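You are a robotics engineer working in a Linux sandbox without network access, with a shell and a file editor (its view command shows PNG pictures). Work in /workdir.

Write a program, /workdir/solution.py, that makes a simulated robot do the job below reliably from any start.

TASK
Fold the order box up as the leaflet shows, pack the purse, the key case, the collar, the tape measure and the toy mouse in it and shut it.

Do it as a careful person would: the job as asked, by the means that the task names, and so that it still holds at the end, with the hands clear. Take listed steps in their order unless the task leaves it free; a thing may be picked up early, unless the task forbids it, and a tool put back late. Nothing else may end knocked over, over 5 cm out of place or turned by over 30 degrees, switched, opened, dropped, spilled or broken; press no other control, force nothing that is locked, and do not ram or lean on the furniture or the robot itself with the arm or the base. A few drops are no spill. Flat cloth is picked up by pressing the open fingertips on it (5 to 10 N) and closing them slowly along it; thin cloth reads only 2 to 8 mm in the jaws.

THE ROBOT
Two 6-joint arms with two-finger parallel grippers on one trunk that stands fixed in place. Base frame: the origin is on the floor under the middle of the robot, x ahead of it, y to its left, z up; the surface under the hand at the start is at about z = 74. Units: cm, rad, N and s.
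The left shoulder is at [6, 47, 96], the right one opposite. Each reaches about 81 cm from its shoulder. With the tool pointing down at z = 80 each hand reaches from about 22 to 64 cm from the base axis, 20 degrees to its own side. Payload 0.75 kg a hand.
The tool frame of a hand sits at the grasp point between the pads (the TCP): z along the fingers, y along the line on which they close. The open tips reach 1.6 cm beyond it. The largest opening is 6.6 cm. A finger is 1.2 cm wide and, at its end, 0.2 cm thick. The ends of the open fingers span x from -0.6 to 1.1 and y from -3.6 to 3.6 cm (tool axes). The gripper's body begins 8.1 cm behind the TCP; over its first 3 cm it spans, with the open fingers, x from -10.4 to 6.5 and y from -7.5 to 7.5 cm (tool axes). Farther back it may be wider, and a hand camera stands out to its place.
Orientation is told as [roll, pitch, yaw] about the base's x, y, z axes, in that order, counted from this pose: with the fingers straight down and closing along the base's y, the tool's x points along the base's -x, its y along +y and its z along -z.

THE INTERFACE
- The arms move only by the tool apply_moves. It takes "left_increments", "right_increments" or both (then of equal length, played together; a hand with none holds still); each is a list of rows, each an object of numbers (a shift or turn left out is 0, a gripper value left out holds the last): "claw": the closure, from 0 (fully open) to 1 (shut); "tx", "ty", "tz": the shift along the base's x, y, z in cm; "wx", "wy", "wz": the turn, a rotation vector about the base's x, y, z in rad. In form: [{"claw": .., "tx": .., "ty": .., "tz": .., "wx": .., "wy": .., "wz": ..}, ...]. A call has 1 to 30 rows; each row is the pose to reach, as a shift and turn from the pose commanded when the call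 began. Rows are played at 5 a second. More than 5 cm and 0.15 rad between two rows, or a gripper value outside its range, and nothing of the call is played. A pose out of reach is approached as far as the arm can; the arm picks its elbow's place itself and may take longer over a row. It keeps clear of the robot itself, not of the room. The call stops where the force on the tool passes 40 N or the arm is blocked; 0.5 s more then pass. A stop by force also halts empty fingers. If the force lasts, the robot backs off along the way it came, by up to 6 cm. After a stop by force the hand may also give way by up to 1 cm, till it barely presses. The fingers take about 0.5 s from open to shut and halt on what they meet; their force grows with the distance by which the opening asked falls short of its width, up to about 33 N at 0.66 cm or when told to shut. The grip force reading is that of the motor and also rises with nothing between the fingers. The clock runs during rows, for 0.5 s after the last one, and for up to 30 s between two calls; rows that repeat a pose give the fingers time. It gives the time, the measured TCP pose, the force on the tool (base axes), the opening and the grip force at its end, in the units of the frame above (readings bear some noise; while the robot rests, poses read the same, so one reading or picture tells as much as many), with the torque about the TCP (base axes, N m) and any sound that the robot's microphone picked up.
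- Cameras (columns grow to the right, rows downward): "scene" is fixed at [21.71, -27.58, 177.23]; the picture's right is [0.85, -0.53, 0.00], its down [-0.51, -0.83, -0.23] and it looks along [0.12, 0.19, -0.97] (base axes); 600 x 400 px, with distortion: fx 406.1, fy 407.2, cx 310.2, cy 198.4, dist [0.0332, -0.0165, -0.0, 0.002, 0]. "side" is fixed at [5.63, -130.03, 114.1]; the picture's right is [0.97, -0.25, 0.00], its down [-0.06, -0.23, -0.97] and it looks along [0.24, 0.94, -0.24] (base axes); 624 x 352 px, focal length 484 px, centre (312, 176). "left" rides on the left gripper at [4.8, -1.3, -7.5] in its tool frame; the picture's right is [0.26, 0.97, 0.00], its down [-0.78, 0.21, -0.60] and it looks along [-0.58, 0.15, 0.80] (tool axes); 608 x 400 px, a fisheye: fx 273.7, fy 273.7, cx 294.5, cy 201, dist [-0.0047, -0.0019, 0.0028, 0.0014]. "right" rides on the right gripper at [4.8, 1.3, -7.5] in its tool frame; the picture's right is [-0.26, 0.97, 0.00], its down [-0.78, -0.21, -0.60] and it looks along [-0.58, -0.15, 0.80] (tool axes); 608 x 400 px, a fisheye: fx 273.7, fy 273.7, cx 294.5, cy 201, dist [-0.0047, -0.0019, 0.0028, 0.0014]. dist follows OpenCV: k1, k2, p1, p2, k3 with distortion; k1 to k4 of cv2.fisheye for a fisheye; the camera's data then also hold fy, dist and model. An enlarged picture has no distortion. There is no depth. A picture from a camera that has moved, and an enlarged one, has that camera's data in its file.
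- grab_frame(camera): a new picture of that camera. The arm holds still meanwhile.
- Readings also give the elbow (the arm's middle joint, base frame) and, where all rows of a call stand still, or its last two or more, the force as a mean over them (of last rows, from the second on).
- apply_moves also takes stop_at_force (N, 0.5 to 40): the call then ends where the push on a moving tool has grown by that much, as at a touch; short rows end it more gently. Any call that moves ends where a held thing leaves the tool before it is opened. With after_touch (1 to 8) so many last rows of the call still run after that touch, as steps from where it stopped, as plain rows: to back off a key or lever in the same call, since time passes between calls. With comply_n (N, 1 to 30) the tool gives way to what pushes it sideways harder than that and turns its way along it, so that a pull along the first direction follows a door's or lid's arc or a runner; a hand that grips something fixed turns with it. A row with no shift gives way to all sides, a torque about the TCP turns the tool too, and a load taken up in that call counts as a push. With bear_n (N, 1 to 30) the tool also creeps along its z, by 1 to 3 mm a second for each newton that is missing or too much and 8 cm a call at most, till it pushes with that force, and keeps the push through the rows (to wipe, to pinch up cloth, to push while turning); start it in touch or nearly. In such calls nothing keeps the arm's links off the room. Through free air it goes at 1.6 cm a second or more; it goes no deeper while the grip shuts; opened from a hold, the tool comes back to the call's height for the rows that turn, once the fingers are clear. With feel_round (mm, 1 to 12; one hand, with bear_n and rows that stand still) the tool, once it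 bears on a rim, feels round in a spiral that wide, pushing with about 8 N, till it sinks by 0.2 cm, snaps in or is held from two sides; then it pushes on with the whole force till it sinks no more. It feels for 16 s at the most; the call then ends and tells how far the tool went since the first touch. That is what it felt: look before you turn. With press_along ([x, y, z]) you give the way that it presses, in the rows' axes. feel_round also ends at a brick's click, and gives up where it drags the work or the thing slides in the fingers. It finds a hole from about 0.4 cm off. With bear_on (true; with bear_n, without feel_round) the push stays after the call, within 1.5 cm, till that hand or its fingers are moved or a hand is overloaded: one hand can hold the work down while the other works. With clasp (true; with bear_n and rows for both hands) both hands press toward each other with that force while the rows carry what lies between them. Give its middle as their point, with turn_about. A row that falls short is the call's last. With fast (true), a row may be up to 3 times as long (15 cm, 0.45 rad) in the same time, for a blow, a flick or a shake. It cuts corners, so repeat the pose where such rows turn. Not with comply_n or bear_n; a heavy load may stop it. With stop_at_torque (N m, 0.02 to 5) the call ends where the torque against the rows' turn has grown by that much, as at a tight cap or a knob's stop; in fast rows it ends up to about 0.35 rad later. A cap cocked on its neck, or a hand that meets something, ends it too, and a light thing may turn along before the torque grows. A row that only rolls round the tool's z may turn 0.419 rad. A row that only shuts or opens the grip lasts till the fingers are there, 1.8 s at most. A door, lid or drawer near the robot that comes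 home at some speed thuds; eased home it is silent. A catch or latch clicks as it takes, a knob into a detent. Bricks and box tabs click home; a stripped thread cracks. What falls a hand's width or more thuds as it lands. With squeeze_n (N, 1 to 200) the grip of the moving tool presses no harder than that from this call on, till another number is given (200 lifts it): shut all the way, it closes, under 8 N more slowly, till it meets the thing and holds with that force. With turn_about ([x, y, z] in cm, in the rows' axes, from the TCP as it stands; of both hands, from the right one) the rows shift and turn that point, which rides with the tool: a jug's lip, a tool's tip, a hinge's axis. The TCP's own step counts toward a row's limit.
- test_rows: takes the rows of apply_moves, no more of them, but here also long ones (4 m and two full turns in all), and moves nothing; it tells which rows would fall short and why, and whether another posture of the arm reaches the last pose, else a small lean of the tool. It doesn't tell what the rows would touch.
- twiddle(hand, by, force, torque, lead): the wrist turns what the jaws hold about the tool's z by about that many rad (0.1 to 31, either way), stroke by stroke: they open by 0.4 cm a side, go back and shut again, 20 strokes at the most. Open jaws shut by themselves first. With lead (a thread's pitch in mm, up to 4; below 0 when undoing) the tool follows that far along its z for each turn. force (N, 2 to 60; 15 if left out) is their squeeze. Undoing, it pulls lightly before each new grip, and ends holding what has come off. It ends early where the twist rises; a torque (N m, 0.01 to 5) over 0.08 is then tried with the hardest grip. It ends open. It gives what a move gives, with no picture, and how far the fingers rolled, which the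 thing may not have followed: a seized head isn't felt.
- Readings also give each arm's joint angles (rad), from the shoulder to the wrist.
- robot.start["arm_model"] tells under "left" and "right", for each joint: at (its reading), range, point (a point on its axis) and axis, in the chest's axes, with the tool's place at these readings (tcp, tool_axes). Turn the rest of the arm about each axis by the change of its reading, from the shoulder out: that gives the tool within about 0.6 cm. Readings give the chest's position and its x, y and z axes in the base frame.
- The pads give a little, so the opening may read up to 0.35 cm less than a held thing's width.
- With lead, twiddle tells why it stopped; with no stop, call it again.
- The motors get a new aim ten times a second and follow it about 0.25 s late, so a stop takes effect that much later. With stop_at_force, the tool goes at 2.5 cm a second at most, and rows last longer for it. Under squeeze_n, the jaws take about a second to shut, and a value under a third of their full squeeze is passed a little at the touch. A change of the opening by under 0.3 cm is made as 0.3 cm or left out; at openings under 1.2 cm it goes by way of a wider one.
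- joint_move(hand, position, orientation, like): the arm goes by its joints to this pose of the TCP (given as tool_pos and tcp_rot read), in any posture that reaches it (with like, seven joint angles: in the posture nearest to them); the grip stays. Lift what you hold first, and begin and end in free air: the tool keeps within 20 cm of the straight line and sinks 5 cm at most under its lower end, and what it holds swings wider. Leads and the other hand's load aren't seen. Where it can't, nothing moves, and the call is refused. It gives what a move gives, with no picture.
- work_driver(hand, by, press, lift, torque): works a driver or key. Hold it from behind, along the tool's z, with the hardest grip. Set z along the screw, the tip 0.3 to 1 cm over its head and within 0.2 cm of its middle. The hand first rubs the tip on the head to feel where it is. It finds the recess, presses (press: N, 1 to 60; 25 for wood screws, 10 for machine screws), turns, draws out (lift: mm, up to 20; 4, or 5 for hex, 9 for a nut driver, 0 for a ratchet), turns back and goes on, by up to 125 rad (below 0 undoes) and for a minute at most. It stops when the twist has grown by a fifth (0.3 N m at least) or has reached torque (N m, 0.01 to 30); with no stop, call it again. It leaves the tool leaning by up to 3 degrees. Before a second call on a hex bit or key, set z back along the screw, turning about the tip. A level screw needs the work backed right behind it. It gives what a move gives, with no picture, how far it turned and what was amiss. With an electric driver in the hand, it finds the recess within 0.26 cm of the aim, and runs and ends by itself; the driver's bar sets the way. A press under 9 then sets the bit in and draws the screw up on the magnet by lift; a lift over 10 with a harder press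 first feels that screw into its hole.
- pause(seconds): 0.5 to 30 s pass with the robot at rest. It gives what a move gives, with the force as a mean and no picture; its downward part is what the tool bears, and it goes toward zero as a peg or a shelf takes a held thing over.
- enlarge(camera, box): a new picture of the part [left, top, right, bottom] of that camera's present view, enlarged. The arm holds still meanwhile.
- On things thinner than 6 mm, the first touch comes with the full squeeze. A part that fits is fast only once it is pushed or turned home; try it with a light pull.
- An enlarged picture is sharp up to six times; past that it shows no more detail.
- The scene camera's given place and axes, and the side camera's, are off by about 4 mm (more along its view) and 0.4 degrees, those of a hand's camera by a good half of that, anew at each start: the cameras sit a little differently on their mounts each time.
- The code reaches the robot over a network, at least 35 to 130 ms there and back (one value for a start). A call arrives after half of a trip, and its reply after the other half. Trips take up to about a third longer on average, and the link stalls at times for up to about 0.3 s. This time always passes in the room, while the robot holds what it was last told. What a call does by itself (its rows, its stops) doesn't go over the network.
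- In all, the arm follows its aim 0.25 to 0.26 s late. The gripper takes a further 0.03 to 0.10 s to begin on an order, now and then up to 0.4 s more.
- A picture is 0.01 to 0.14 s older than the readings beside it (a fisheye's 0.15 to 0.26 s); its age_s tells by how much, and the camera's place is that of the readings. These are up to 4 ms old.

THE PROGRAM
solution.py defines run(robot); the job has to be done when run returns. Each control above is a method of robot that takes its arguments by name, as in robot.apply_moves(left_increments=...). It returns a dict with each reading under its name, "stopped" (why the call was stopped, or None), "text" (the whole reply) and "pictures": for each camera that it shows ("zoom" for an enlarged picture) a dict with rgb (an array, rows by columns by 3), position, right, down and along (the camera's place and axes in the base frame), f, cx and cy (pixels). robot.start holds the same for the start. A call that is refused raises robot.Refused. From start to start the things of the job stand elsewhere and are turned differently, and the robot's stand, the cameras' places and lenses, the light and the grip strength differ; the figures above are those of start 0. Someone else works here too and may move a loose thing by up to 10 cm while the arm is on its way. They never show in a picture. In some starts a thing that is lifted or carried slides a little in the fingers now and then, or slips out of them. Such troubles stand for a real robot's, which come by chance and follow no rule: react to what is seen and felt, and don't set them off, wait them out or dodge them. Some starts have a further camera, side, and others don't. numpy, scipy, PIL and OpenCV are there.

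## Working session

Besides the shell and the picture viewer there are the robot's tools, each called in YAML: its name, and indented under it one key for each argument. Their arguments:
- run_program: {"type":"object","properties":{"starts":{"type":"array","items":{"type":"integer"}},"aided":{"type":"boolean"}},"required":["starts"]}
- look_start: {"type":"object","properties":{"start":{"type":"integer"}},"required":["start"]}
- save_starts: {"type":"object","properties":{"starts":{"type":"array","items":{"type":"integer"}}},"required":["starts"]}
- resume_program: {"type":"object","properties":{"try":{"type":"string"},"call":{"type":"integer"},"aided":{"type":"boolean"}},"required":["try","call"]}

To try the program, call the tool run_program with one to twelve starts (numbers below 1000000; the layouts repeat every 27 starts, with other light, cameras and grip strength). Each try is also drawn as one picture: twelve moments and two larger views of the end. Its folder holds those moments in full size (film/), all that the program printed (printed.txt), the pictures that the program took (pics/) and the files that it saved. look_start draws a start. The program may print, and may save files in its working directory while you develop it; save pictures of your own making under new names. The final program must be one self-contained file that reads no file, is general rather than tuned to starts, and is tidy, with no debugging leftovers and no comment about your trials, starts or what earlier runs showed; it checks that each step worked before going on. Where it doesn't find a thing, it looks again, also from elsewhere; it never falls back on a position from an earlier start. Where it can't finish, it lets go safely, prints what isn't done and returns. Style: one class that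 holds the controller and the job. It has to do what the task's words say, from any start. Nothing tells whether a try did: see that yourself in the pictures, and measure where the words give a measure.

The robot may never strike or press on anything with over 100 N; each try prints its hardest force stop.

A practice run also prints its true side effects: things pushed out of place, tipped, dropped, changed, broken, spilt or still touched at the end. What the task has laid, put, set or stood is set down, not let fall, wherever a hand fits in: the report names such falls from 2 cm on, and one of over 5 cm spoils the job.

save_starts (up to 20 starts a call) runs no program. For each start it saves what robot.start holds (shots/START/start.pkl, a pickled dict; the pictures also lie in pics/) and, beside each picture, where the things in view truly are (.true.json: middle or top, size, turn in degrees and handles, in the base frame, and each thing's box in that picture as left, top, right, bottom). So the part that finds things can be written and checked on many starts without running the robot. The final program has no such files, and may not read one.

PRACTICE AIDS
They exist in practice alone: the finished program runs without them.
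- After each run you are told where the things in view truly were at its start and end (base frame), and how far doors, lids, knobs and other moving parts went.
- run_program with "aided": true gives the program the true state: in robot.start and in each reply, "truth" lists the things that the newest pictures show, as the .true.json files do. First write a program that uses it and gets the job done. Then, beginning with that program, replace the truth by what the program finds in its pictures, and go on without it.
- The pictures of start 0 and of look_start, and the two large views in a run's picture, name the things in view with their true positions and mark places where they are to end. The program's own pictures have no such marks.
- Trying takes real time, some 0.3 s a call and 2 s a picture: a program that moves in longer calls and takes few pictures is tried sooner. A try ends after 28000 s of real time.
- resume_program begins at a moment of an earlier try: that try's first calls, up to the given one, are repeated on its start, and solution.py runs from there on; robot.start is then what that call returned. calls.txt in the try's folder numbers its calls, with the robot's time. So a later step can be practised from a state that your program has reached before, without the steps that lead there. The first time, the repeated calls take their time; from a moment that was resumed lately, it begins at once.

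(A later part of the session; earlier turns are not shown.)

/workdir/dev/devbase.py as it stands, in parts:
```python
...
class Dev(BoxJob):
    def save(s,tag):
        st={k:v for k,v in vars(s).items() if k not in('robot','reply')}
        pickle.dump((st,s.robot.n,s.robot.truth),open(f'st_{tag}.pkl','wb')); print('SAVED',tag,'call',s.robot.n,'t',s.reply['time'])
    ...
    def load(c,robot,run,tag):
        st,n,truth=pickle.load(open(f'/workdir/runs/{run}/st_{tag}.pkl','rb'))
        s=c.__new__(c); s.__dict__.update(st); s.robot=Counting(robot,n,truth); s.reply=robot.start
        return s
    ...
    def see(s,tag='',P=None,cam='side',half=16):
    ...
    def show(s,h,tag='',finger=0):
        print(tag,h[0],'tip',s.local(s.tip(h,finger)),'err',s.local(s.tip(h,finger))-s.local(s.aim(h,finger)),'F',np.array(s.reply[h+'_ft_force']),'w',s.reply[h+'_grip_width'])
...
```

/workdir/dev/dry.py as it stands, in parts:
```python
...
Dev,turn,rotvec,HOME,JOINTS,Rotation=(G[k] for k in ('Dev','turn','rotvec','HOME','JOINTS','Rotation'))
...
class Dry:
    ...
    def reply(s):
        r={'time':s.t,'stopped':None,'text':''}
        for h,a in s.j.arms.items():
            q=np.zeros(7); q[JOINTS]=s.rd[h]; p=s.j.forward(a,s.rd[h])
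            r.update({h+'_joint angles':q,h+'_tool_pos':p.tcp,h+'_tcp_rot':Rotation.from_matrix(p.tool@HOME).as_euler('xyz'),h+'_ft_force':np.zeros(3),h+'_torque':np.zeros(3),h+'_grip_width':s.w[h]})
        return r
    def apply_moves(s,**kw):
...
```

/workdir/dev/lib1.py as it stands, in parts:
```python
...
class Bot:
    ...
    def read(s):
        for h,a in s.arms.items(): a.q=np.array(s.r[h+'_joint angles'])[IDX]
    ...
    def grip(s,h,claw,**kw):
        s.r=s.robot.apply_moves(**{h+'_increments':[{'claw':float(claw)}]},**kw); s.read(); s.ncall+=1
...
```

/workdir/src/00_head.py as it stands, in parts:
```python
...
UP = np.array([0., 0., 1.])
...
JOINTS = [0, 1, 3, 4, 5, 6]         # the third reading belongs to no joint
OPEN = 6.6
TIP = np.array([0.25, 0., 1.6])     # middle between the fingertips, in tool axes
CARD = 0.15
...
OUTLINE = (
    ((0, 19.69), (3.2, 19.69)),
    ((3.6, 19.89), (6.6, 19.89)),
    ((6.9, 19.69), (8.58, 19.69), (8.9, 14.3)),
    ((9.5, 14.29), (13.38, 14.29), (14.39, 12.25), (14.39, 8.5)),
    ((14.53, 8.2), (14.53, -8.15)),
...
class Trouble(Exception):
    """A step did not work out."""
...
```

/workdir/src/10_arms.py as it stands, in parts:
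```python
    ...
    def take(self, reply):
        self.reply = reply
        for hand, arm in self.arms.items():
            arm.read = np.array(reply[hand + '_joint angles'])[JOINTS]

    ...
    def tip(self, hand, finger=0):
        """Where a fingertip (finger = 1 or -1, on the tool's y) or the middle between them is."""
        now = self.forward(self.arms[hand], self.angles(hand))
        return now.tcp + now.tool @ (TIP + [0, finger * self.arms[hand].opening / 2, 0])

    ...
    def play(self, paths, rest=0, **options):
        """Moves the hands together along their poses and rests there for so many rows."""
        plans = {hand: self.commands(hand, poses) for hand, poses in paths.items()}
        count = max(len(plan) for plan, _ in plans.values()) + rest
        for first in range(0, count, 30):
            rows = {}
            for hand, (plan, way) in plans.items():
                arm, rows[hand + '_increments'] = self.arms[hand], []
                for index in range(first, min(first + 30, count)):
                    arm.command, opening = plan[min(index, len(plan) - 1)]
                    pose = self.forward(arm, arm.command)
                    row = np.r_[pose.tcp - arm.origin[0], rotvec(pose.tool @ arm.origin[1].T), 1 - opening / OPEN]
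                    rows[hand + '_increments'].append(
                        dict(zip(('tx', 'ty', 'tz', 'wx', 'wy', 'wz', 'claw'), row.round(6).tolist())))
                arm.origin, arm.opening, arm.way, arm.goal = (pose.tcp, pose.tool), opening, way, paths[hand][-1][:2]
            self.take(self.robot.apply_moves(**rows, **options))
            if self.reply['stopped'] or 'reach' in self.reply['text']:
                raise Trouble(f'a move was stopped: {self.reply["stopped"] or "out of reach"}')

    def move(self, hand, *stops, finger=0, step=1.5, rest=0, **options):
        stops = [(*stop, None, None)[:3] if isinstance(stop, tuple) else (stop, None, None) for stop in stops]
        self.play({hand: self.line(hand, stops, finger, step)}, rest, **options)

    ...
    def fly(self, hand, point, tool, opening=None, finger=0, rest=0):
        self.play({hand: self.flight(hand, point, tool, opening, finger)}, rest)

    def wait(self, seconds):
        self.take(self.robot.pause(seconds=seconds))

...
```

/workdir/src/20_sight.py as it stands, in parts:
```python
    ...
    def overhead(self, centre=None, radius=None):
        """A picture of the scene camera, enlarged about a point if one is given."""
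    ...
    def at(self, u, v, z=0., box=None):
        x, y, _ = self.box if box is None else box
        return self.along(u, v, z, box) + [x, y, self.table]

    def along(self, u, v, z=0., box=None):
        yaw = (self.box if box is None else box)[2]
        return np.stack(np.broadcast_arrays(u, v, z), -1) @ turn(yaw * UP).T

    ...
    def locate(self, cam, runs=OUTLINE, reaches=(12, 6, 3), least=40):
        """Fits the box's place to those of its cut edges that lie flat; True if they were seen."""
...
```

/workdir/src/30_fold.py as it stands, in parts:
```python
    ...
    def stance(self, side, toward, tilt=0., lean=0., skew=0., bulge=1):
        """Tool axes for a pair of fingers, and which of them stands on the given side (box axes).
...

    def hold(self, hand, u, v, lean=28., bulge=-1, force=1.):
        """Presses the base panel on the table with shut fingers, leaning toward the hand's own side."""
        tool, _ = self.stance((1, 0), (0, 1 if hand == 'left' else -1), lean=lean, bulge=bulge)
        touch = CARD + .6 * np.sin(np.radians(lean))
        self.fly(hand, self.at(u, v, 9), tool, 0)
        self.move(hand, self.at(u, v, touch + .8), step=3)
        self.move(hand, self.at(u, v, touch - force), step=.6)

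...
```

```bash
cd /workdir; cat dev/devbase.py dev/dry.py dev/mk.sh dev/x1.py dev/x2.py; ls dev/x*.py; cat dev/mont.py
```

```text
import pickle
np.set_printoptions(precision=2, suppress=True, linewidth=170)
class Counting:
    """robot proxy that counts calls and keeps the truth"""
    def __init__(s, robot, n=0, truth=None):
        s._r=robot; s.n=n; s.truth=truth or {}; s.start=robot.start; s.Refused=robot.Refused; s._note(robot.start)
    def _note(s,r):
        for t in r.get('truth',[]): s.truth[t['name']]=t
    def __getattr__(s,k):
        f=getattr(s._r,k)
        def call(**kw):
            r=f(**kw); s.n+=1; s._note(r)
            if k=='apply_moves':
                odd=[l for l in r['text'].split('\n') if l and not l.startswith(('left_','right_','chest','time','left joints','right joints'))]
                if odd: print('NOTE',s.n,odd)
            return r
        return call
class Dev(BoxJob):
    def save(s,tag):
        st={k:v for k,v in vars(s).items() if k not in('robot','reply')}
        pickle.dump((st,s.robot.n,s.robot.truth),open(f'st_{tag}.pkl','wb')); print('SAVED',tag,'call',s.robot.n,'t',s.reply['time'])
    @classmethod
    def load(c,robot,run,tag):
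        st,n,truth=pickle.load(open(f'/workdir/runs/{run}/st_{tag}.pkl','rb'))
        s=c.__new__(c); s.__dict__.update(st); s.robot=Counting(robot,n,truth); s.reply=robot.start
        return s
    def folds(s):
        return {k[10:]:round(v['now']) for k,v in s.robot.truth.items() if 'now' in v and abs(v['now'])>0.5}
    def see(s,tag='',P=None,cam='side',half=16):
        c=s.__dict__.get('side') if cam=='side' else None
        P=s.at(0,0,2) if P is None else P
        if c is None: s.overhead(P,half)
        else:
            size=np.array(c.image.shape[1::-1],float); h=size*min(.5,c.fx*half/np.linalg.norm(P-c.position)/size[1])
            m=np.clip(project(c,P),h,size-h); s.robot.enlarge(camera='side',box=np.r_[m-h,m+h].round().astype(int).tolist())
        t=s.robot.truth.get('order box',{})
        print(tag,t.get('centre'),round(t.get('yaw',0)%360-180),t.get('tilt'),s.folds())
    def show(s,h,tag='',finger=0):
        print(tag,h[0],'tip',s.local(s.tip(h,finger)),'err',s.local(s.tip(h,finger))-s.local(s.aim(h,finger)),'F',np.array(s.reply[h+'_ft_force']),'w',s.reply[h+'_grip_width'])
def fresh(robot):
    j=Dev(Counting(robot))
    if 'side' in robot.start['pictures']: j.side=j.camera(robot.start['pictures']['side'])
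    return j
#!/usr/bin/env python3
# dry run of solution.py: kinematics only. usage: dry.py RUN TAG  (state), checks reach, row limits and clearances
import sys,pickle,runpy,numpy as np
sys.dont_write_bytecode=True
G=runpy.run_path('/workdir/solution.py'); G=G['run'].__globals__
Dev,turn,rotvec,HOME,JOINTS,Rotation=(G[k] for k in ('Dev','turn','rotvec','HOME','JOINTS','Rotation'))
def grid(x,y,z):
    g=np.stack(np.meshgrid(*[np.linspace(a,b,max(2,int((b-a)/1.5)+1)) for a,b in (x,y,z)],indexing='ij'),-1)
    m=np.zeros(g.shape[:3],bool); m[[0,-1]]=1; m[:,[0,-1]]=1; m[:,:,[0,-1]]=1; return g[m]
BODY=np.r_[grid((-2.5,2.5),(-7.5,7.5),(-11,-8.1)),grid((-10.4,-5),(-3,3),(-15,-9.5)),grid((2.5,6.5),(-3,3),(-11,-8.1)),grid((-3,3),(-3,3),(-22,-11))]
def cloud(j,h,q,w):
    p=j.forward(j.arms[h],q); f=[]
    for z in np.arange(1.6,-8.2,-1.):
        d=min(1.6-z,6.5)*.36
        f+=[[x,s*y,z] for s in(1,-1) for x in(-.35-d,.25,.85+d) for y in(w/2,w/2+.2+d)]
    e,wr=p.points[2],p.points[4]; fa=np.array([wr+(e-wr)*t+d for t in np.linspace(0,1,10) for d in np.r_[np.eye(3),-np.eye(3)]*3])
    return p.tcp+np.array(f)@p.tool.T,np.r_[p.tcp+BODY@p.tool.T,fa]
from scipy.spatial import cKDTree
class Dry:
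    Refused=RuntimeError
    def __init__(s): s.start={'time':0,'pictures':{}}; s.t=0; s.j=None; s.log=[]
    def bind(s,j):
        s.j=j; s.cmd={h:a.origin for h,a in j.arms.items()}; s.q={h:a.command.copy() for h,a in j.arms.items()}; s.w={h:a.opening for h,a in j.arms.items()}
        s.way={h:a.way.copy() for h,a in j.arms.items()}; s.rd={h:a.read.copy() for h,a in j.arms.items()}; j.reply=s.reply()
    def reply(s):
        r={'time':s.t,'stopped':None,'text':''}
        for h,a in s.j.arms.items():
            q=np.zeros(7); q[JOINTS]=s.rd[h]; p=s.j.forward(a,s.rd[h])
            r.update({h+'_joint angles':q,h+'_tool_pos':p.tcp,h+'_tcp_rot':Rotation.from_matrix(p.tool@HOME).as_euler('xyz'),h+'_ft_force':np.zeros(3),h+'_torque':np.zeros(3),h+'_grip_width':s.w[h]})
        return r
    def apply_moves(s,**kw):
        j=s.j; rows={h:kw[h+'_increments'] for h in j.arms if h+'_increments' in kw}; n=len(next(iter(rows.values()))); last=dict(s.cmd); worst=[99,99,99,99]
        for i in range(n):
            for h in rows:
                r=rows[h][i]; a=j.arms[h]; g=lambda *k:np.array([r.get(x,0) for x in k]); p=s.cmd[h][0]+g('tx','ty','tz'); R=turn(g('wx','wy','wz'))@s.cmd[h][1]
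                if np.linalg.norm(p-last[h][0])>5 or np.linalg.norm(rotvec(R@last[h][1].T))>.15: print('  !! ROW TOO LONG',h,i,np.linalg.norm(p-last[h][0]),np.linalg.norm(rotvec(R@last[h][1].T)))
                last[h]=p,R; q=j.inverse(a,p,R,s.q[h])
                if q is None: print('  !! command out of reach',h,p); continue
                s.q[h]=q; wt=j.forward(a,q).weight; s.rd[h]=np.clip(s.rd[h],q+j.lag(np.ones(6),wt),q+j.lag(-np.ones(6),wt))
                if 'claw' in r: s.w[h]=6.6*(1-r['claw'])
                worst[3]=min(worst[3],q[2])
            C={h:cloud(j,h,s.rd[h]+j.deviation(a.error,0,j.forward(a,s.rd[h]).weight),s.w[h]) for h,a in j.arms.items()}
            worst[0]=min(worst[0],cKDTree(np.vstack(C['left'])).query(np.vstack(C['right']))[0].min())
            for h in rows:
                B=C[h][1]; worst[1]=min(worst[1],B[:,2].min()-74); A=np.vstack(C[h]); worst[2]=min(worst[2],np.maximum(A[:,0]-17.5,A[:,2]-82).min())
        s.cmd=last; s.t+=n*.2+.6
        if worst[0]<3 or worst[1]<2 or worst[2]<1.5 or worst[3]<.5: print(f'  !! t={s.t:.0f} hands {worst[0]:.1f} table {worst[1]:.1f} platform {worst[2]:.1f} elbow {worst[3]:.2f}',list(rows))
        return s.reply()
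    def pause(s,seconds): s.t+=seconds; return s.reply()
    def joint_move(s,hand,position,orientation):
        s.cmd[hand]=np.array(position),Rotation.from_euler('xyz',orientation).as_matrix()@HOME; s.rd[hand]=s.q[hand]=s.j.inverse(s.j.arms[hand],*s.cmd[hand],s.q[hand]); return s.reply()
load=Dev.load.__func__
def dload(c,robot,run,tag):
    j=load(c,robot,run,tag); robot.bind(j); return j
Dev.load=classmethod(dload); Dev.dry=True
Dev.see=lambda s,tag='',*a,**k:print('see',tag,f't={s.reply["time"]:.0f}')
Dev.show=lambda *a,**k:None; Dev.save=lambda s,t:None; Dev.refit=lambda s,*a,**k:True
r=Dry(); G['run'](r); print('dry end t=',r.t)
#!/bin/bash
cd /workdir; cat src/[0-8]*.py dev/devbase.py dev/$1.py > solution.py; python3 -m py_compile solution.py
def run(robot):
    import time
    j=fresh(robot)
    for h in HANDS: j.synchronise(h)
    j.park(*HANDS); j.find_blank(); print('blank',j.box,np.degrees(j.box[2]))
    for h,sg in (('left',1),('right',-1)):
        views=[]
        for (u,v,z,lean,yaw) in [(-8,13,15,0,-70),(4,12,14,20,-130),(3,10,14,30,-80),(-10,7,14,20,10),(-6,20,12,0,-110),(-10,10,14,0,-20)]:
            views.append((h,j.at(u,v*sg-(6 if sg<0 else 0),z),turn([-sg*np.radians(lean),0,0])@turn(np.radians(yaw*sg)*UP)@HOME))
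        t=time.time(); j.survey(views); j.park(h)
    print('box',j.box,np.degrees(j.box[2]),'table',j.table,'scene',j.scene_error[:3],np.degrees(j.scene_error[3:]),len(j.views),'misfit',np.sqrt((j.misfit**2).mean(1)))
    for h,a in j.arms.items(): print(h,np.degrees(a.error[:18]).reshape(3,6),a.error[18:21])
    j.save('a')
def run(robot):
    j=Dev.load(robot,'023_start4','s'); at=j.at; dry=getattr(j,'dry',0)
    def refit(runs=OUTLINE):
        if not dry: b=j.box.copy(); print('refit',j.locate(j.overhead(at(0,-7),30),runs),(j.box-b)*[1,1,57])
    j.hold('left',0,0,32); j.show('left','hold'); refit()
    print('flap'); j.fold_over('right',(0,-30.1),(0,-1),(1,0),4.6,angle=160); refit()
    print('near wing'); j.fold_over('right',(-8.8,-21),(-1,0),(0,-1),4.65,push=.6,angle=160); refit()
    print('far wing'); j.fold_over('right',(8.8,-21),(1,0),(0,-1),4.65,push=.6,angle=160); refit()
    j.move('left',at(0,0,3),at(0,5,7)); j.hold('left',0,5,28,1); refit()
    print('near'); j.fold_over('right',(-9.1,-2),(-1,0),(0,-1),5.43,slide=3); refit()
    print('far'); j.fold_over('right',(9.1,-2),(1,0),(0,-1),5.43,slide=3,lean=20); refit()
    j.save('w')
dev/x1.py
dev/x2.py
dev/x3.py
#!/usr/bin/env python3
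# mont.py run [cols] [scale] [selection...]  -> dev/v.png
import sys,glob,cv2,numpy as np,os
run=sorted(glob.glob(f'/workdir/runs/*{sys.argv[1]}_*'))[-1] if not os.path.isdir(sys.argv[1]) else sys.argv[1]
cols=int(sys.argv[2]); sc=float(sys.argv[3])
fs=[f for f in sorted(glob.glob(run+'/pics/*.png'),key=lambda f:int(os.path.basename(f).split('_')[0])) if not os.path.basename(f).startswith('000')]
sel=sys.argv[4:]
if sel:
    out=[]
    for s in sel:
        if ':' in s:
            a=[int(x) if x else None for x in s.split(':')]; out+=fs[slice(*a)]
        elif s.lstrip('-').isdigit(): out.append(fs[int(s)])
        else: out+=sorted(glob.glob(run+'/'+s))
    fs=out
W,H=int(610*sc),int(400*sc); ims=[]
for f in fs:
    im=cv2.imread(f); k=min(W/im.shape[1],H/im.shape[0]); im=cv2.resize(im,None,fx=k,fy=k,interpolation=cv2.INTER_AREA)
    t=np.zeros((H,W,3),np.uint8); t[:im.shape[0],:im.shape[1]]=im[:H,:W]
    cv2.putText(t,os.path.basename(f)[:-4],(3,14),0,0.45,(0,0,255),1); ims.append(t)
while len(ims)%cols: ims.append(np.zeros((H,W,3),np.uint8))
cv2.imwrite('/workdir/dev/v.png',np.vstack([np.hstack(ims[i:i+cols]) for i in range(0,len(ims),cols)]))
print(run,len(fs))
```

```bash
cd /workdir; cat dev/x3.py; ls runs/025_start4; cat runs/025_start4/printed.txt | head -70; ls start0/pics
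```

```text
def run(robot):
    j=Dev.load(robot,'023_start4','s'); at=j.at; log=[]; rng=np.random.default_rng(0)
    def note(h):
        a=j.arms[h]; log.append((h,a.command.copy(),a.read.copy(),a.way.copy(),np.r_[j.reply[h+'_ft_force'],j.reply[h+'_torque']],j.forward(a,a.read),j.tip(h)[2]))
    for h,spots in (('right',[(-5,-25,5),(5,-20,5),(0,0,10),(8,3,25)]),('left',[(0,17,5),(-5,5,20),(3,0,32)])):
        for u,v,lean in spots:
            T=j.leaning(h,at(u,v),lean) if h=='left' else turn(-1.2*UP)@j.leaning(h,at(u,v),0)*[-1,-1,1] if lean<20 else j.leaning(h,at(u,v),lean)
            j.fly(h,at(u,v,7),T,0,rest=1); note(h)
            for k in range(7):
                j.move(h,(at(u,v,5)+rng.uniform(-1.5,1.5,3),turn(rng.uniform(-.05,.05,3))@T),rest=1); note(h)
            j.move(h,(at(u,v,1),T))
            for z in (.4,.2,0,-.2): j.move(h,at(u,v,z),rest=1); note(h)
            j.move(h,at(u,v,7),rest=1); note(h)
        j.park(h)
    pickle.dump(log,open('k.pkl','wb'))
calls.txt
film
film.png
k.pkl
pics
printed.txt
solution.py
000_left.json
000_left.png
000_right.json
000_right.png
000_scene.json
000_scene.png
000_side.json
000_side.png
```

View /workdir/start0/pics/000_scene.png

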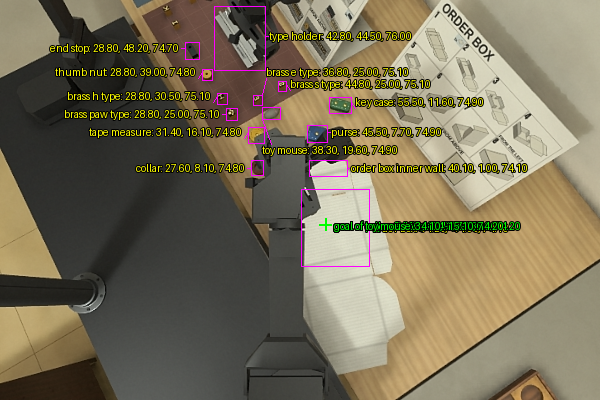

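```bash
cd /workdir; cat > dev/fit2.py <<'E'
import pickle,numpy as np
from types import SimpleNamespace
np.set_printoptions(precision=2,suppress=True,linewidth=190)
log=pickle.load(open('/workdir/runs/025_start4/k.pkl','rb'))
for h in ('right','left'):
    L=[l for l in log if l[0]==h]
    D=np.array([l[1]-l[2] for l in L]); W=np.array([l[5].weight for l in L]); way=np.array([l[3] for l in L]); z=np.array([l[6] for l in L])-74
    T=np.array([(l[5].jacobian*np.r_[[.01]*3,[1]*3][:,None]).T@l[4] for l in L])
    print(h)
    for i in range(len(L)):
        if i<26 or h=='left' and i<13: print((D[i]*1000).round(0),T[i],way[i].astype(int),L[i][4][:3],z[i].round(2))
    for k in range(6):
        A=np.c_[D[:,k],W[:,k],np.ones(len(L))]
        c,res,*_=np.linalg.lstsq(A,T[:,k],rcond=None); print(k,c,'rms',(A@c-T[:,k]).std(),T[:,k].std())
E
python3 dev/fit2.py
```

```text
right
[ 2.  0.  0.  4. -5. -5.] [-0.47 -1.11 -0.61 -0.29  0.3  -0.02] [ 1  1  1  1 -1 -1] [ 0.6 -1.4  4.3] 7.01
[-2.  0. -7. -7. -6.  0.] [0.03 0.46 3.29 0.22 2.05 0.08] [-1  1 -1 -1 -1 -1] [-8.1 -2.5  3.9] 3.76
[ -1. -36.   2.  -2.   2.   4.] [ 0.11  0.83 -2.15 -0.   -1.81 -0.04] [-1 -1  1  1  1 -1] [ 6.8  3.  -6.9] 4.96
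[ -1. -35. -11.  -4.   4.  -0.] [ 0.13  2.51  1.51  0.29 -0.31  0.12] [-1 -1 -1 -1  1  1] [-0.8  0.5 -8.3] 5.61
[ 3. -2.  7. -6. -6.  8.] [-0.12 -1.87 -1.58 -0.01 -0.03  0.02] [ 1  1  1 -1 -1  1] [2.  0.5 5.8] 3.62
[ -3. -34.  -8.   0.   1.   0.] [ 0.48  2.3   0.68  0.13 -0.56 -0.03] [-1 -1 -1  1  1 -1] [ 1.5  2.  -8.3] 6.48
[ 5.  1.  1. -5. -4.  6.] [ 0.06 -1.75 -1.67  0.12 -0.19  0.04] [ 1  1  1 -1 -1  1] [2.1 1.1 5. ] 3.95
[  3. -33. -11.  -4.   3.   6.] [-0.41  2.68  1.76 -0.08 -0.19  0.02] [ 1 -1 -1 -1  1  1] [-0.2 -1.4 -8.7] 6.25
[ -6.  -0.   3.   7.  -6. -16.] [-0.05 -1.4  -0.69  0.06  0.23  0.04] [-1  1  1  1 -1 -1] [0.5 0.2 5. ] 0.43
[ -6.   1.   1.   7.  -4. -16.] [ 0.12 -1.94 -0.87  0.14  0.28  0.08] [-1  1  1  1 -1 -1] [0.1 0.7 6.8] 0.23
[ -6.   7.   1.   7.  -8. -16.] [ 0.23 -3.82 -1.6   0.17  0.41  0.08] [-1  1  1  1 -1 -1] [-0.4  0.9 13. ] 0.24
[ -4.  13.   1.   7. -12. -16.] [ 0.09 -5.09 -1.07  0.06  1.04  0.07] [-1  1  1  1 -1 -1] [-3.2 -0.7 18.8] 0.24
[ -1. -37.  -8.   4.   1.  -4.] [ 0.44  2.22  1.3   0.23 -0.34  0.03] [-1 -1 -1  1  1 -1] [-0.6  1.3 -7.8] 6.87
[-2. -5. -7.  5. -1. -5.] [-0.2   0.21  2.75 -0.05  1.69 -0.02] [ 1  1 -1  1  1 -1] [-8.1 -4.1  2. ] 7.04
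[ -5.  -4.   5.  10.  -8. -11.] [-0.4  -2.06 -1.67 -0.25 -0.18 -0.06] [-1  1  1  1 -1 -1] [ 2.5 -0.1  4.6] 4.65
[  1.  -2. -13.   3.   9.  -1.] [-0.41  0.15  3.15  0.    1.88  0.05] [ 1  1 -1 -1  1  1] [-9.3 -5.3  2.6] 5.9
[ -4. -39.  -2.   2.  -2.  -5.] [ 0.16  0.52 -3.45 -0.01 -2.19 -0.02] [-1 -1  1  1 -1 -1] [11.4  5.1 -5.2] 4.71
[  2.  -3. -10.  -4.  -2.  -2.] [ 0.34 -0.14  2.41  0.27  1.66  0.09] [ 1  1 -1 -1 -1 -1] [-7.7 -2.1  3.6] 3.86
[  2.  -2. -12.  -5.   6.   2.] [-0.35  0.61  3.39  0.02  1.85  0.01] [ 1  1 -1 -1  1  1] [-9.2 -5.3  1.8] 4.66
[-3. -7. -9.  3.  0. -3.] [ 0.56  0.93  4.07  0.15  2.12 -0.03] [-1  1 -1  1  1 -1] [-11.9  -4.3   1.4] 4.94
[ -1. -43. -11.  -1.   3.   5.] [ 0.01  3.02  1.89 -0.11 -0.06 -0.08] [-1 -1 -1  1  1 -1] [-1.2 -0.7 -7. ] 5.7
[ 0. -2. -2.  7. -1.  4.] [-0.05 -1.67 -1.45 -0.05 -0.18 -0.02] [ 1  1  1  1 -1  1] [2.4 0.9 3.4] 0.33
[-4. -6. -6.  4. -4.  1.] [-0.19  0.42  3.66 -0.08  2.2  -0.02] [-1  1 -1  1 -1  1] [-10.   -4.9   4.1] 0.24
[-2. -1.  9.  4. -3. -6.] [ 0.08 -6.29 -4.84 -0.   -0.92  0.03] [-1  1  1  1 -1 -1] [ 5.6  2.7 12.2] 0.22
[-2.  4.  7.  4. -6. -6.] [ 0.2  -7.8  -5.49  0.05 -0.86  0.06] [-1  1  1  1 -1 -1] [ 5.2  2.9 15.8] 0.22
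[ -2. -43. -12.   4.   3.  -1.] [ 0.17  3.2   1.86  0.15 -0.21  0.04] [-1 -1 -1  1  1 -1] [-0.9  0.1 -7.9] 6.86
0 [-37.66   0.     0.01] rms 0.2948394919998668 0.3166170675528024
1 [-88.79  -3.96  -0.11] rms 2.0743377818808812 2.7453860087571558
2 [-388.01   -1.9    -0.72] rms 1.6164705204018306 3.0255265057044007
3 [-5.95 22.54  0.03] rms 0.12221590359179871 0.12716878279948432
4 [67.52  6.53  0.38] rms 1.6420669846846727 1.673179511278881
5 [-1.52  0.    0.01] rms 0.04947002672913929 0.05033819437139185
left
[  3.  -8.  -6.  -1. -10.   0.] [-0.09  0.43  3.8  -0.06  2.95  0.  ] [ 1  1 -1 -1 -1 -1] [-8.2 10.4  3.3] 6.98
[  2. -10.  -6.  -3.  -2.  -0.] [-0.22  1.91  5.23  0.14  3.11  0.07] [ 1  1 -1 -1  1 -1] [-10.9  13.6   1. ] 4.44
[ -3. -47. -11.   1.   5.   4.] [ 0.29  3.36  2.21  0.    0.18 -0.04] [-1 -1 -1  1  1  1] [-1.9  1.5 -6.4] 5.5
[  4.  -7. -11.  -3.  -6.   4.] [ 0.08  1.    4.2  -0.03  3.14  0.  ] [ 1  1 -1  1 -1 -1] [-9.  10.8  3.2] 3.88
[  2. -49.   5.  -1.  -8.  -1.] [-0.14 -0.41 -4.54 -0.05 -2.99  0.05] [ 1 -1  1 -1 -1  1] [ 10.5 -12.5  -3.8] 5.0
[ 4. -7. -9. -2. -0.  7.] [-0.22  1.99  5.21  0.1   2.97  0.02] [ 1  1 -1 -1  1  1] [-10.1  13.6   0. ] 6.43
[-4. -5. -2.  3. -1. -5.] [ 0.47 -1.56 -0.25  0.11  0.45 -0.01] [-1  1  1  1 -1 -1] [-2.   1.   3.8] 4.28
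[  1. -48.   1.   0.  -3.   3.] [-0.41 -0.27 -4.74 -0.06 -3.14  0.  ] [ 1 -1  1 -1 -1  1] [ 12.  -13.4  -3.8] 6.15
[ 2. -3. -0. -1. -3.  0.] [-0.3  -0.75  2.43 -0.06  1.79 -0.02] [ 1  1  1  1 -1 -1] [-6.5  9.1  5.1] 0.38
[  0.  -3. -11.  -0.  -5.  -1.] [-0.11 -0.71  3.04  0.04  2.68  0.02] [ 1  1 -1 -1 -1  1] [-7.4  9.5  6.8] 0.32
[-3. -1.  7.  1. -9. -6.] [-0.11 -4.41 -1.73 -0.02  0.37  0.04] [-1  1  1  1 -1 -1] [-0.8  1.2  9.5] 0.26
[ -4.   3.   7.  -2. -11.  -6.] [ 0.51 -5.4  -2.04  0.32  0.58  0.12] [-1  1  1 -1 -1 -1] [-2.1  0.7 11.9] 0.26
[ -3. -49. -10.   4.  -1.  -2.] [-0.16  3.07  2.08 -0.08  0.19  0.02] [-1 -1 -1  1  1 -1] [-1.1  1.8 -6. ] 6.91
[  3.  -6. -14.  -3.  -3.  -2.] [-0.25  1.    4.31  0.01  3.12  0.04] [ 1  1 -1  1 -1 -1] [-7.  13.9  2.5] 6.9
[  3. -10.   6.  -4. -13.   5.] [-0.1  -1.61 -0.24 -0.02  0.43 -0.02] [ 1  1  1 -1 -1  1] [-0.9  2.2  3.8] 3.47
[ -2.  -5. -12.  -1.   3.   2.] [ 0.59  0.97  4.54  0.01  3.15 -0.02] [-1  1 -1  1  1 -1] [-10.1  16.    2.3] 6.29
[  3. -51.   2.  -4.  -8.   3.] [-0.38  0.08 -4.48 -0.06 -3.24  0.01] [ 1 -1  1 -1 -1  1] [  9.9 -18.4  -4.5] 5.96
[-2. -6. -2. -2. -0. -1.] [-0.36 -2.17 -0.92 -0.12  0.02 -0.  ] [-1  1  1 -1 -1  1] [-0.1  1.4  4. ] 5.46
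[  3. -51.   0.  -6.  -3.   8.] [-0.17 -0.28 -4.54 -0.03 -3.09  0.05] [ 1 -1  1 -1 -1  1] [  8.9 -16.8  -4.5] 3.85
[ -3. -51.   5.   6.  -5.  -5.] [ 0.36  0.8  -3.8   0.06 -2.95 -0.03] [-1 -1  1  1 -1 -1] [  7.7 -15.7  -5.9] 5.76
[ -1.  -7. -10.  -6.  -6.  -4.] [0.36 1.54 4.82 0.2  3.05 0.08] [-1  1 -1 -1 -1 -1] [-8.8 14.2  2.2] 3.67
[  2.  -7.  -8.   4. -10.  -6.] [-0.6  -0.    3.82 -0.18  2.91 -0.03] [ 1  1 -1  1 -1 -1] [-6.5 14.3  5.9] 0.39
[ 0. -3.  7.  8. -6. -9.] [-0.26 -6.35 -4.52  0.   -1.22  0.05] [ 1  1  1  1 -1 -1] [ 2.9 -4.6  9.6] 0.47
[-6.  1.  7.  4. -8. -4.] [ 1.42 -6.62 -3.29  0.3  -0.24  0.01] [-1  1  1  1 -1 -1] [-2.3 -0.8 12.1] 0.48
[-4.  5.  4.  4. -5. -4.] [ 0.85 -7.54 -4.62  0.16 -0.96 -0.01] [-1  1  1  1 -1 -1] [ 0.2 -3.4 12.4] 0.47
[ -3. -49. -12.   1.   1.   1.] [0.04 3.83 2.17 0.04 0.21 0.01] [-1 -1 -1  1  1 -1] [-0.3  0.4 -6.9] 6.99
0 [-125.75    0.      0.04] rms 0.32602195176567295 0.495242969393942
1 [-72.88 -12.97   5.32] rms 2.790443008414639 3.255560430247865
2 [-369.68  -15.33    3.07] rms 2.014887671478094 3.892900714418824
3 [ 1.07 27.2   0.03] rms 0.11093662864886883 0.11590853730744181
4 [133.31 -49.13   1.68] rms 2.207384875800307 2.3813073583425672
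5 [-0.89  0.    0.01] rms 0.037427807711052315 0.03762371434033693
```

```bash
cd /workdir; python3 - <<'E'
import re
s=open('src/30_fold.py').read()
i=s.index('    def hold(self')
s=s[:i]+'''    def give(self, hand, newtons):
        """How far under a surface a hand has to aim to press on it so hard."""
        return newtons * np.sum((self.aim(hand) - self.arms[hand].point[1])[:2] ** 2) / 30000

    def touch_down(self, hand, point, newtons, finger=0):
        """Lowers a fingertip on to a surface near this point; gives the aim that keeps that push."""
        self.move(hand, point + .9 * UP, finger=finger, step=3)
        aim = point.copy()
        for _ in range(5):
            aim = aim - (.1 + self.give(hand, 2)) * UP
            self.move(hand, aim, finger=finger, step=.4)
            short = self.tip(hand, finger)[2] - aim[2]
            if short > .08 + self.give(hand, 1):
                return aim + (short - self.give(hand, newtons)) * UP
        raise Trouble(f'the {hand} hand does not feel the table')

    def hold(self, hand, u, v, lean=28., bulge=-1):
        """Presses the base panel on the table with shut fingers, leaning toward the hand's own side."""
        tool, _ = self.stance((1, 0), (0, 1 if hand == 'left' else -1), lean=lean, bulge=bulge)
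        self.fly(hand, self.at(u, v, 9), tool, 0)
        self.move(hand, self.touch_down(hand, self.at(u, v, CARD + .6 * np.sin(np.radians(lean))), 7))

    def fold_over(self, hand, hinge, side, toward, width, slide=0., push=.7, angle=150, dwell=4., lean=12., pin=0.):
        """Catches a flat panel by its cut edge, lifts it and lays it over, so that it stays standing."""
        def tool(tilt):
            return self.stance(side, toward, tilt, lean, skew=8)[0]

        def polar(radius, degrees, shift=0.):
            return hinge + shift * over + radius * (out * np.cos(np.radians(degrees)) + UP * np.sin(np.radians(degrees)))

        finger = self.stance(side, toward, 3, lean, skew=8)[1]
        hinge, out, over = self.at(*hinge, .6 * np.sin(np.radians(lean))), self.along(*side), self.along(*toward)
        self.fly(hand, polar(width + .6, 0) + 8 * UP, tool(3), OPEN, finger)
        low = self.touch_down(hand, polar(width + .6, 0), 2, finger)
        self.show(hand, '  down', finger)
        self.move(hand, low, low - (.6 + push) * out, finger=finger, step=.4)
        self.show(hand, '  in', finger)
        hinge[2] = low[2] + self.give(hand, 2)
        lift = [(polar(width - push, degrees), tool(3 - pin * .8 * min(degrees, 40 - degrees))) for degrees in (5, 10, 20, 30, 40)]
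        self.move(hand, *lift, finger=finger, step=.5)
        print('  radius', np.linalg.norm(np.cross(self.tip(hand, finger) - hinge, over)).round(2), 'of', width)
        self.see('  lifted', hinge, half=9)
        reach = width - 1.2
        self.move(hand, polar(width - push, 55), polar(reach, 80, slide / 2), polar(reach, 105, slide),
                  polar(reach, 130, slide), polar(reach, angle, slide), finger=finger, step=1)
        self.see('  over', hinge, half=9)
        self.wait(dwell)
        self.move(hand, polar(reach, 120, slide), polar(width + 1.5, 100, slide), polar(width + 3, 90, slide), finger=finger, step=1.5)
        self.see('  free', hinge, half=9)
'''
open('src/30_fold.py','w').write(s)
E
cat > dev/x2.py <<'E'
def run(robot):
    j=Dev.load(robot,'023_start4','s'); at=j.at; dry=getattr(j,'dry',0)
    def refit(runs=OUTLINE):
        if not dry: b=j.box.copy(); print('refit',j.locate(j.overhead(at(0,-7),30),runs),(j.box-b)*[1,1,57])
    j.hold('left',0,5,28,1); j.show('left','hold'); refit()
    print('near'); j.fold_over('right',(-9.1,-2),(-1,0),(0,-1),5.43,slide=2); refit()
    print('far'); j.fold_over('right',(9.1,-2),(1,0),(0,-1),5.43,slide=2,lean=20); refit()
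    j.save('w')
    print('flap'); j.fold_over('right',(0,-30.1),(0,-1),(1,0),4.6,angle=160,pin=1); refit()
    print('near wing'); j.fold_over('right',(-8.8,-22),(-1,0),(0,-1),4.65,angle=160,pin=1); refit()
    print('far wing'); j.fold_over('right',(8.8,-22),(1,0),(0,-1),4.65,angle=160,pin=1); refit()
    j.save('f')
E
python3 - <<'E'
s=open('/workdir/dev/dry.py').read()
if 'touch_down' not in s:
    s=s.replace("r=Dry();","def td(s,hand,point,newtons,finger=0):\n    s.move(hand,point+.9*np.array([0,0,1.]),finger=finger,step=3); s.move(hand,point,finger=finger,step=.4); return point-s.give(hand,newtons)*np.array([0,0,1.])\nDev.touch_down=td\nr=Dry();")
open('/workdir/dev/dry.py','w').write(s)
E
dev/mk.sh x2; python3 dev/dry.py | grep -v radius
```

```text
near
see   lifted t=19
see   over t=22
see   free t=28
far
see   lifted t=37
see   over t=40
see   free t=46
flap
see   lifted t=57
see   over t=59
see   free t=66
near wing
see   lifted t=76
see   over t=79
see   free t=85
far wing
see   lifted t=93
see   over t=96
see   free t=102
dry end t= 102.20000000000002
```

resume_program:
  try: "023_start4"
  call: 42
  aided: true

```text
start 4: the program ran to its end; ended at 188 s after 65 calls; force stops 0; side effects: order box is still touched; picture: runs/026_start4/film.png
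truly, at the start (base frame, cm): order box middle [42.6, -7.2, 74.1], turned 177.0 degrees; purse middle [69.6, 16.9, 74.9], turned -94.0 degrees; order box inside top [42.6, -7.3, 74.2], turned 177.0 degrees; key case middle [57.1, 29.5, 74.9], turned 137.0 degrees; collar middle [30.9, 17.4, 74.8], turned 144.0 degrees; tape measure middle [48.4, 18.5, 74.8], turned -140.0 degrees; toy mouse middle [58.8, 14.4, 74.9], turned -17.0 degrees; brass paw type middle [33.8, 30.0, 75.1], turned -90.0 degrees; brass e type middle [41.8, 30.0, 75.1], turned -90.0 degrees; brass h type middle [33.8, 35.5, 75.1], turned -90.0 degrees; brass s type middle [49.8, 30.0, 75.1], turned -90.0 degrees; order box right side middle [30.8, -6.6, 74.1], turned to 0.0 degrees (shut 90.0, open 0.0); thumb nut middle [33.8, 44.0, 74.8], turned -90.0 degrees; order box right front ear middle [31.4, 4.5, 74.1], turned to -0.0 degrees (shut 90.0, open 0.0); order box front wall middle [43.2, 4.0, 74.1], turned to -0.0 degrees (shut 90.0, open 0.0); order box wall top middle [43.3, 6.9, 74.1], turned to -0.0 degrees (shut 90.0, open 0.0)
truly, at the end (base frame, cm): order box middle [40.3, -10.8, 74.1], turned -176.0 degrees; purse middle [69.6, 16.9, 74.9], turned -94.0 degrees; order box inside top [40.3, -11.0, 74.2], turned -176.0 degrees; key case middle [57.1, 29.5, 74.9], turned 137.0 degrees; collar middle [30.9, 17.4, 74.8], turned 144.0 degrees; tape measure middle [48.4, 18.5, 74.8], turned -140.0 degrees; toy mouse middle [58.8, 14.4, 74.9], turned -17.0 degrees; order box front wall middle [39.5, 0.3, 74.1], turned to 0.0 degrees (shut 90.0, open 0.0); order box wall top middle [39.3, 3.2, 74.1], turned to 0.8 degrees (shut 90.0, open 0.0); order box left lid wing middle [52.8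, -32.3, 74.1], turned to 1.3 degrees (shut 90.0, open 0.0); order box lid middle [41.9, -32.8, 74.1], turned to -0.0 degrees (shut 90.0, open 0.0); order box inner wall middle [39.0, 6.1, 74.1], turned to 0.0 degrees (shut 90.0, open 0.0); order box right front ear middle [27.7, -0.6, 74.1], turned to 0.1 degrees (shut 90.0, open 0.0); order box left front ear middle [51.2, 1.2, 74.1], turned to 0.1 degrees (shut 90.0, open 0.0); order box right side middle [28.5, -11.7, 74.1], turned to 0.4 degrees (shut 90.0, open 0.0); order box left side middle [52.1, -10.0, 74.1], turned to 0.3 degrees (shut 90.0, open 0.0)
truly, parts that move: order box right side turns from 90 (shut) to 0 (open) degrees: 0 at the start, 0 to 0.4 on the way, 0.4 at the end; order box right front ear turns from 90 (shut) to 0 (open) degrees: -0 at the start, -0 to 0.1 on the way, 0.1 at the end; order box front wall turns from 90 (shut) to 0 (open) degrees: -0 at the start, -0 to -0 on the way, 0 at the end; order box wall top turns from 90 (shut) to 0 (open) degrees: -0 at the start, -0 to 0.9 on the way, 0.8 at the end; order box lid flap turns from 90 (shut) to 0 (open) degrees: 0.2 at the start, 0.1 to 0.2 on the way, 0.1 at the end; order box right lid wing turns from 90 (shut) to 0 (open) degrees: 0.3 at the start, -0 to 0.3 on the way, 0 at the end; order box inner wall turns from 90 (shut) to 0 (open) degrees: 0 at the start, 0 to 0 on the way, 0 at the end; order box left front ear turns from 90 (shut) to 0 (open) degrees: 0.1 at the start, 0.1 to 0.1 on the way, 0.1 at the end
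hold l tip [0.01 4.7  0.4 ] err [ 0.01 -0.3   0.76] F [-8.5 10.1 10.6] w 0.0
refit True [ 0.19 -0.3  -0.13]
near
  down r tip [-15.17  -2.08   0.23] err [-0.04 -0.08  0.32] F [-0.3 -4.1 16.9] w 6.59
  in r tip [-14.21  -1.78   0.29] err [-0.38  0.22  0.17] F [-10.8  -7.4   5.4] w 6.59
  radius 4.56 of 5.43
  lifted [40.3, -10.7, 74.1] 5 0 {'wall top': 1}
  over [40.3, -10.7, 74.1] 5 0 {'wall top': 1}
  free [40.3, -10.7, 74.1] 5 0 {'wall top': 1}
refit True [ 0.48 -0.04  0.8 ]
far
  down r tip [15.32 -1.97  0.31] err [0.19 0.03 0.44] F [-15.7  -9.6   7.3] w 6.57
  in r tip [14.39 -2.19  0.36] err [ 0.56 -0.19  0.27] F [19.6  9.4 -6.1] w 6.59
  radius 4.66 of 5.43
  lifted [40.1, -10.8, 74.1] 4 0 {'wall top': 1}
  over [40.1, -10.8, 74.1] 4 0 {'wall top': 1}
  free [40.1, -10.8, 74.1] 3 0 {'wall top': 1}
refit True [-0.19 -0.14 -1.1 ]
SAVED w call 71 t 128.6
flap
  down r tip [  0.23 -35.21   0.16] err [0.23 0.09 0.23] F [-9.  -2.3  9.5] w 6.59
  in r tip [  0.18 -34.9    0.2 ] err [ 0.18 -0.9   0.12] F [ -9.5 -10.3   2.8] w 6.59
  radius 3.79 of 4.6
  lifted [40.1, -10.8, 74.1] 3 0 {'wall top': 1}
  over [40.1, -10.8, 74.1] 3 0 {'wall top': 1}
  free [40.1, -10.8, 74.1] 3 0 {'wall top': 1}
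refit True [ 0.03 -0.01  0.01]
near wing
  down r tip [-13.93 -22.01   0.17] err [ 0.12 -0.01  0.2 ] F [ 0.7 -2.6 14.6] w 6.59
  in r tip [-12.63 -21.95   0.17] err [0.12 0.05 0.06] F [-9.5 -3.1  4.2] w 6.59
  radius 3.91 of 4.65
  lifted [40.4, -10.8, 74.1] 5 0 {'wall top': 1}
  over [40.4, -10.8, 74.1] 5 0 {'wall top': 1}
  free [40.4, -10.8, 74.1] 5 0 {'wall top': 1}
refit True [0.3  0.04 1.81]
far wing
  down r tip [ 14.21 -22.06   0.13] err [ 0.16 -0.06  0.27] F [-14.7  -3.9   8. ] w 6.54
  in r tip [ 13.05 -22.09   0.19] err [ 0.3  -0.09  0.23] F [15.1  2.9 -5.8] w 6.59
  radius 4.06 of 4.65
  lifted [40.3, -10.8, 74.1] 4 0 {'wall top': 1, 'left lid wing': 1}
  over [40.3, -10.8, 74.1] 4 0 {'wall top': 1, 'left lid wing': 1}
  free [40.3, -10.8, 74.1] 4 0 {'wall top': 1, 'left lid wing': 1}
refit True [-0.14 -0.04 -1.06]
SAVED f call 107 t 188.1
```

```bash
cd /workdir; for f in e4 e5 e6 e7; do echo "# $f"; cat dev/$f.py; done; grep -l "bear_n\|squeeze_n" runs/*/solution.py
```

```text
# e4
def run(robot):
    b=Bot(robot); b.frame(); W,V=b.W,b.V
    b.go('right',W(-15.5,-4,16),tool(-UP,V(-1,0)),claw=0,step=3); b.show('right')
    b.go('left',W(3,4,12),tool(V(0,-0.6,-1),V(0,1)),claw=1,step=3); b.show('left')
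    b.go('left',W(3,4,1.5),step=1); b.show('left')
    z=b.touch('left'); b.rel('left',[0,0,-0.6]); b.show('left')
    F=np.array([0.25,3.3,1.6])
    b.go('right',W(-15.8,-4,1.5),off=F,step=1); b.show('right',off=F)
    z=b.touch('right',off=F); b.show('right',off=F)
    b.look('side',W(-12,-4,3),10); b.pic('right'); b.pic('scene'); b.angles()
    b.save('a')
# e5
def run(robot):
    b=Bot.load(robot,'/workdir/runs/014_start23/st_a.pkl'); W,V=b.W,b.V
    F=np.array([0.25,3.3,1.6])
    T=lambda d:tool(V(np.sin(np.radians(d)),0,-np.cos(np.radians(d))),V(-1,0))
    def see(): 
        b.look('side',W(-9,-1,2),14); print(b.tip('right',F),b.err('right',F),b.r['right_ft_force'],end=' '); b.angles()
    b.go('right',W(-11,0,2.7),off=F,step=0.3); see()
    for u in (-11,-9.3,-8,-6.5):
        b.go('right',W(u,0,2.7),T(17),off=F,step=0.4); see()
        b.go('right',W(-14,0,1.5),off=F,step=0.6); see()
    robot.pause(seconds=10); see()
    robot.pause(seconds=30); see()
    b.go('right',W(-6.5,0,2.7),off=F,step=0.4); see()
    robot.pause(seconds=10)
    b.go('right',W(-14,0,1.5),off=F,step=0.6); see()
    b.go('right',W(-9,0,3.5),T(30),off=F,step=0.6)
    b.go('right',W(-5.5,0,2.0),T(50),off=F,step=0.4); see()
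    b.go('right',W(-9,0,3.5),T(30),off=F,step=0.6)
    b.go('right',W(-14,0,2.5),off=F,step=0.6); see()
    robot.pause(seconds=30); see()
# e6
def run(robot):
    import time
    b=Bot.load(robot,'/workdir/runs/014_start23/st_a.pkl'); W,V=b.W,b.V
    F=np.array([0.25,3.3,1.6])
    T=lambda d:tool(V(np.sin(np.radians(d)),0,-np.cos(np.radians(d))),V(-1,0))
    def see(tag=''): 
        b.look('side',W(-9,-1,2),14); b.angles(f"{tag} t={b.r['time']:.0f}")
    b.go('right',W(-11,0,2.7),off=F,step=0.3)
    for hold in (0,0,5,10,30,60,120):
        b.go('right',W(-8,0,2.7),T(17),off=F,step=0.6)
        if hold==0: see('held')
        t0=time.time()
        for i in range(int(np.ceil(hold/30))): robot.pause(seconds=min(30,hold))
        b.go('right',W(-14,0,1.5),off=F,step=0.8); see(f'hold {hold}')
    b.go('right',W(-17,0,1.5),off=F,step=0.8)
    b.rel('left',[0,3,6])
    see('holder off')
    for u in (-10,-9,-8,-7,-5):
        b.go('right',W(u,0,3.5),T(17),off=F,step=0.6); see(f'u {u}')
# e7
def jgo(b,h,p,R):
    a=b.arms[h]; az=np.arctan2(p[1]-a.P[0][1],p[0]-a.P[0][0]); best=None
    for roll in (-2,0,2):
        try: q=a.ik(p,R,[az,0.3,1.3,0,1.4,roll]) 
        except RuntimeError: continue
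        if abs(q[3])<1.7 and q[4]>0 and (best is None or abs(q[5])<abs(best[5])): best=q
    if best is None: print('no ik',h,p); return False
    n=int(np.ceil(max(np.abs(best-a.q).max()/0.07,np.linalg.norm(p-b.meas(h)[0])/3)))+1
    b.play({h:[a.fk(a.q+(best-a.q)*(i+1)/n)[:2] for i in range(n)]}); return True
def run(robot):
    b=Bot(robot); log=[]
    print({h:a.at for h,a in b.arms.items()})
    park={'left':np.array([30,50,104.]),'right':np.array([28,-56,104.])}
    for h in park: b.go(h,park[h],step=4)
    c=b.pic('scene'); log.append(('scene',None,c)); b.frame()
    log.append(('scene',None,b.look('scene',b.W(0,-7),42)))
    for h,sg in (('left',1),('right',-1)):
        for (x,y,z,lean,yaw) in [(32,6,90,0,0),(32,6,90,0,-70*sg),(32,6,90,0,70*sg),(42,8,88,0,-150*sg),(44,3,88,25,-90*sg),(44,3,88,25,0),(30,0,88,25,90*sg),(30,0,88,40,-90*sg),(28,16,86,0,-90*sg),(28,16,86,-15,-60*sg),(40,-6,88,35,-170*sg),(32,6,90,0,0)]:
            p=np.array([x,y*sg-(4 if sg<0 else 0),z]); R=vr([-sg*np.radians(lean),0,0])@D(0,0,yaw)
            if not jgo(b,h,p,R): continue
            c=b.pic(h); log.append((h,(b.arms[h].q.copy(),b.arms[h].sign.copy(),dict((k,v) for k,v in b.r.items() if k.startswith(h))),c))
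        jgo(b,h,park[h],R0)
    pickle.dump(dict(log=log,O=b.O,B=b.B,model=robot.start['arm_model']),open('cal.pkl','wb'))
```

```bash
cd /workdir; python3 - <<'E'
s=open('src/10_arms.py').read()
old=s[s.index("                    row = np.r_[pose.tcp - arm.origin[0]"):s.index("            self.take(self.robot.apply_moves(**rows, **options))")]
new='''                    row = np.r_[pose.tcp - arm.origin[0], rotvec(pose.tool @ arm.origin[1].T), 1 - opening / OPEN]
                    keys = ROW if opening != arm.opening else ROW[:6]
                    rows[hand + '_increments'].append(dict(zip(keys, row.round(6).tolist())))
                    arm.opening = opening
                arm.origin, arm.way, arm.goal = (pose.tcp, pose.tool), way, paths[hand][-1][:2]
'''
s=s.replace(old,new)
s=s.replace("    def wait(self, seconds):",'''    def grip(self, hand, opening, newtons, rows=1):
        """Closes the fingers toward an opening, no harder than that; gives the opening they come to."""
        self.take(self.robot.apply_moves(**{hand + '_increments': [{'claw': 1 - opening / OPEN}] * rows},
                                         squeeze_n=newtons))
        self.arms[hand].opening = float(np.clip(self.reply[hand + '_grip_width'], 0, OPEN))
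        return self.arms[hand].opening

    def wait(self, seconds):''')
open('src/10_arms.py','w').write(s)
s=open('src/00_head.py').read()
s=s.replace("OPEN = 6.6\n","ROW = ('tx', 'ty', 'tz', 'wx', 'wy', 'wz', 'claw')\nOPEN = 6.6\n")
open('src/00_head.py','w').write(s)
s=open('dev/devbase.py').read()
s=s.replace("'w',s.reply[h+'_grip_width'])","'w',s.reply[h+'_grip_width'],s.reply.get(h+'_grip_force'))")
open('dev/devbase.py','w').write(s)
E
cat > dev/x2.py <<'E'
def run(robot):
    j=Dev.load(robot,'023_start4','s'); at=j.at; dry=getattr(j,'dry',0)
    def refit(runs=OUTLINE):
        if not dry: b=j.box.copy(); print('refit',j.locate(j.overhead(at(0,-7),30),runs),(j.box-b)*[1,1,57])
    def crack(hand,hinge,side,toward,width,lean=0,gap=.4,squeeze=3,press=10):
        tool=lambda t:j.stance(side,toward,t,lean)[0]
        f=j.stance(side,toward,0,lean)[1]
        H,out=at(*hinge,.6*np.sin(np.radians(lean))),j.along(*side)
        P=H+(width+gap-OPEN)*out+CARD*UP
        j.fly(hand,P+8*UP,tool(1.3),OPEN,-f)
        low=j.touch_down(hand,P,press,-f); j.move(hand,low,finger=-f); j.show(hand,'  down in',-f); j.show(hand,'  down out',f)
        j.grip(hand,5.3,squeeze,3); j.show(hand,'  grip in',-f); j.show(hand,'  grip out',f)
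        low=j.aim(hand,-f)
        for t in (-5,-15,-30):
            j.move(hand,(low,tool(t)),finger=-f); j.show(hand,f'  tilt {t}',-f); j.see('   ',H,half=9)
        j.wait(2)
        j.grip(hand,OPEN,200); j.move(hand,j.aim(hand)+2*out+6*UP,step=1); j.see('  free',H,half=9); refit()
    print('near'); crack('right',(-9.1,-2),(-1,0),(0,-1),5.43)
    print('far'); crack('right',(9.1,-4),(1,0),(0,-1),5.43,20)
    print('flap'); crack('right',(0,-30.1),(0,-1),(1,0),4.6,gap=.6)
    print('near wing'); crack('right',(-8.8,-22),(-1,0),(0,-1),4.65,gap=.6)
    print('far wing'); crack('right',(8.8,-22),(1,0),(0,-1),4.65,gap=.6)
E
dev/mk.sh x2; python3 dev/dry.py | grep -v "see"
```

```text
near
far
flap
near wing
far wing
dry end t= 83.40000000000003
```

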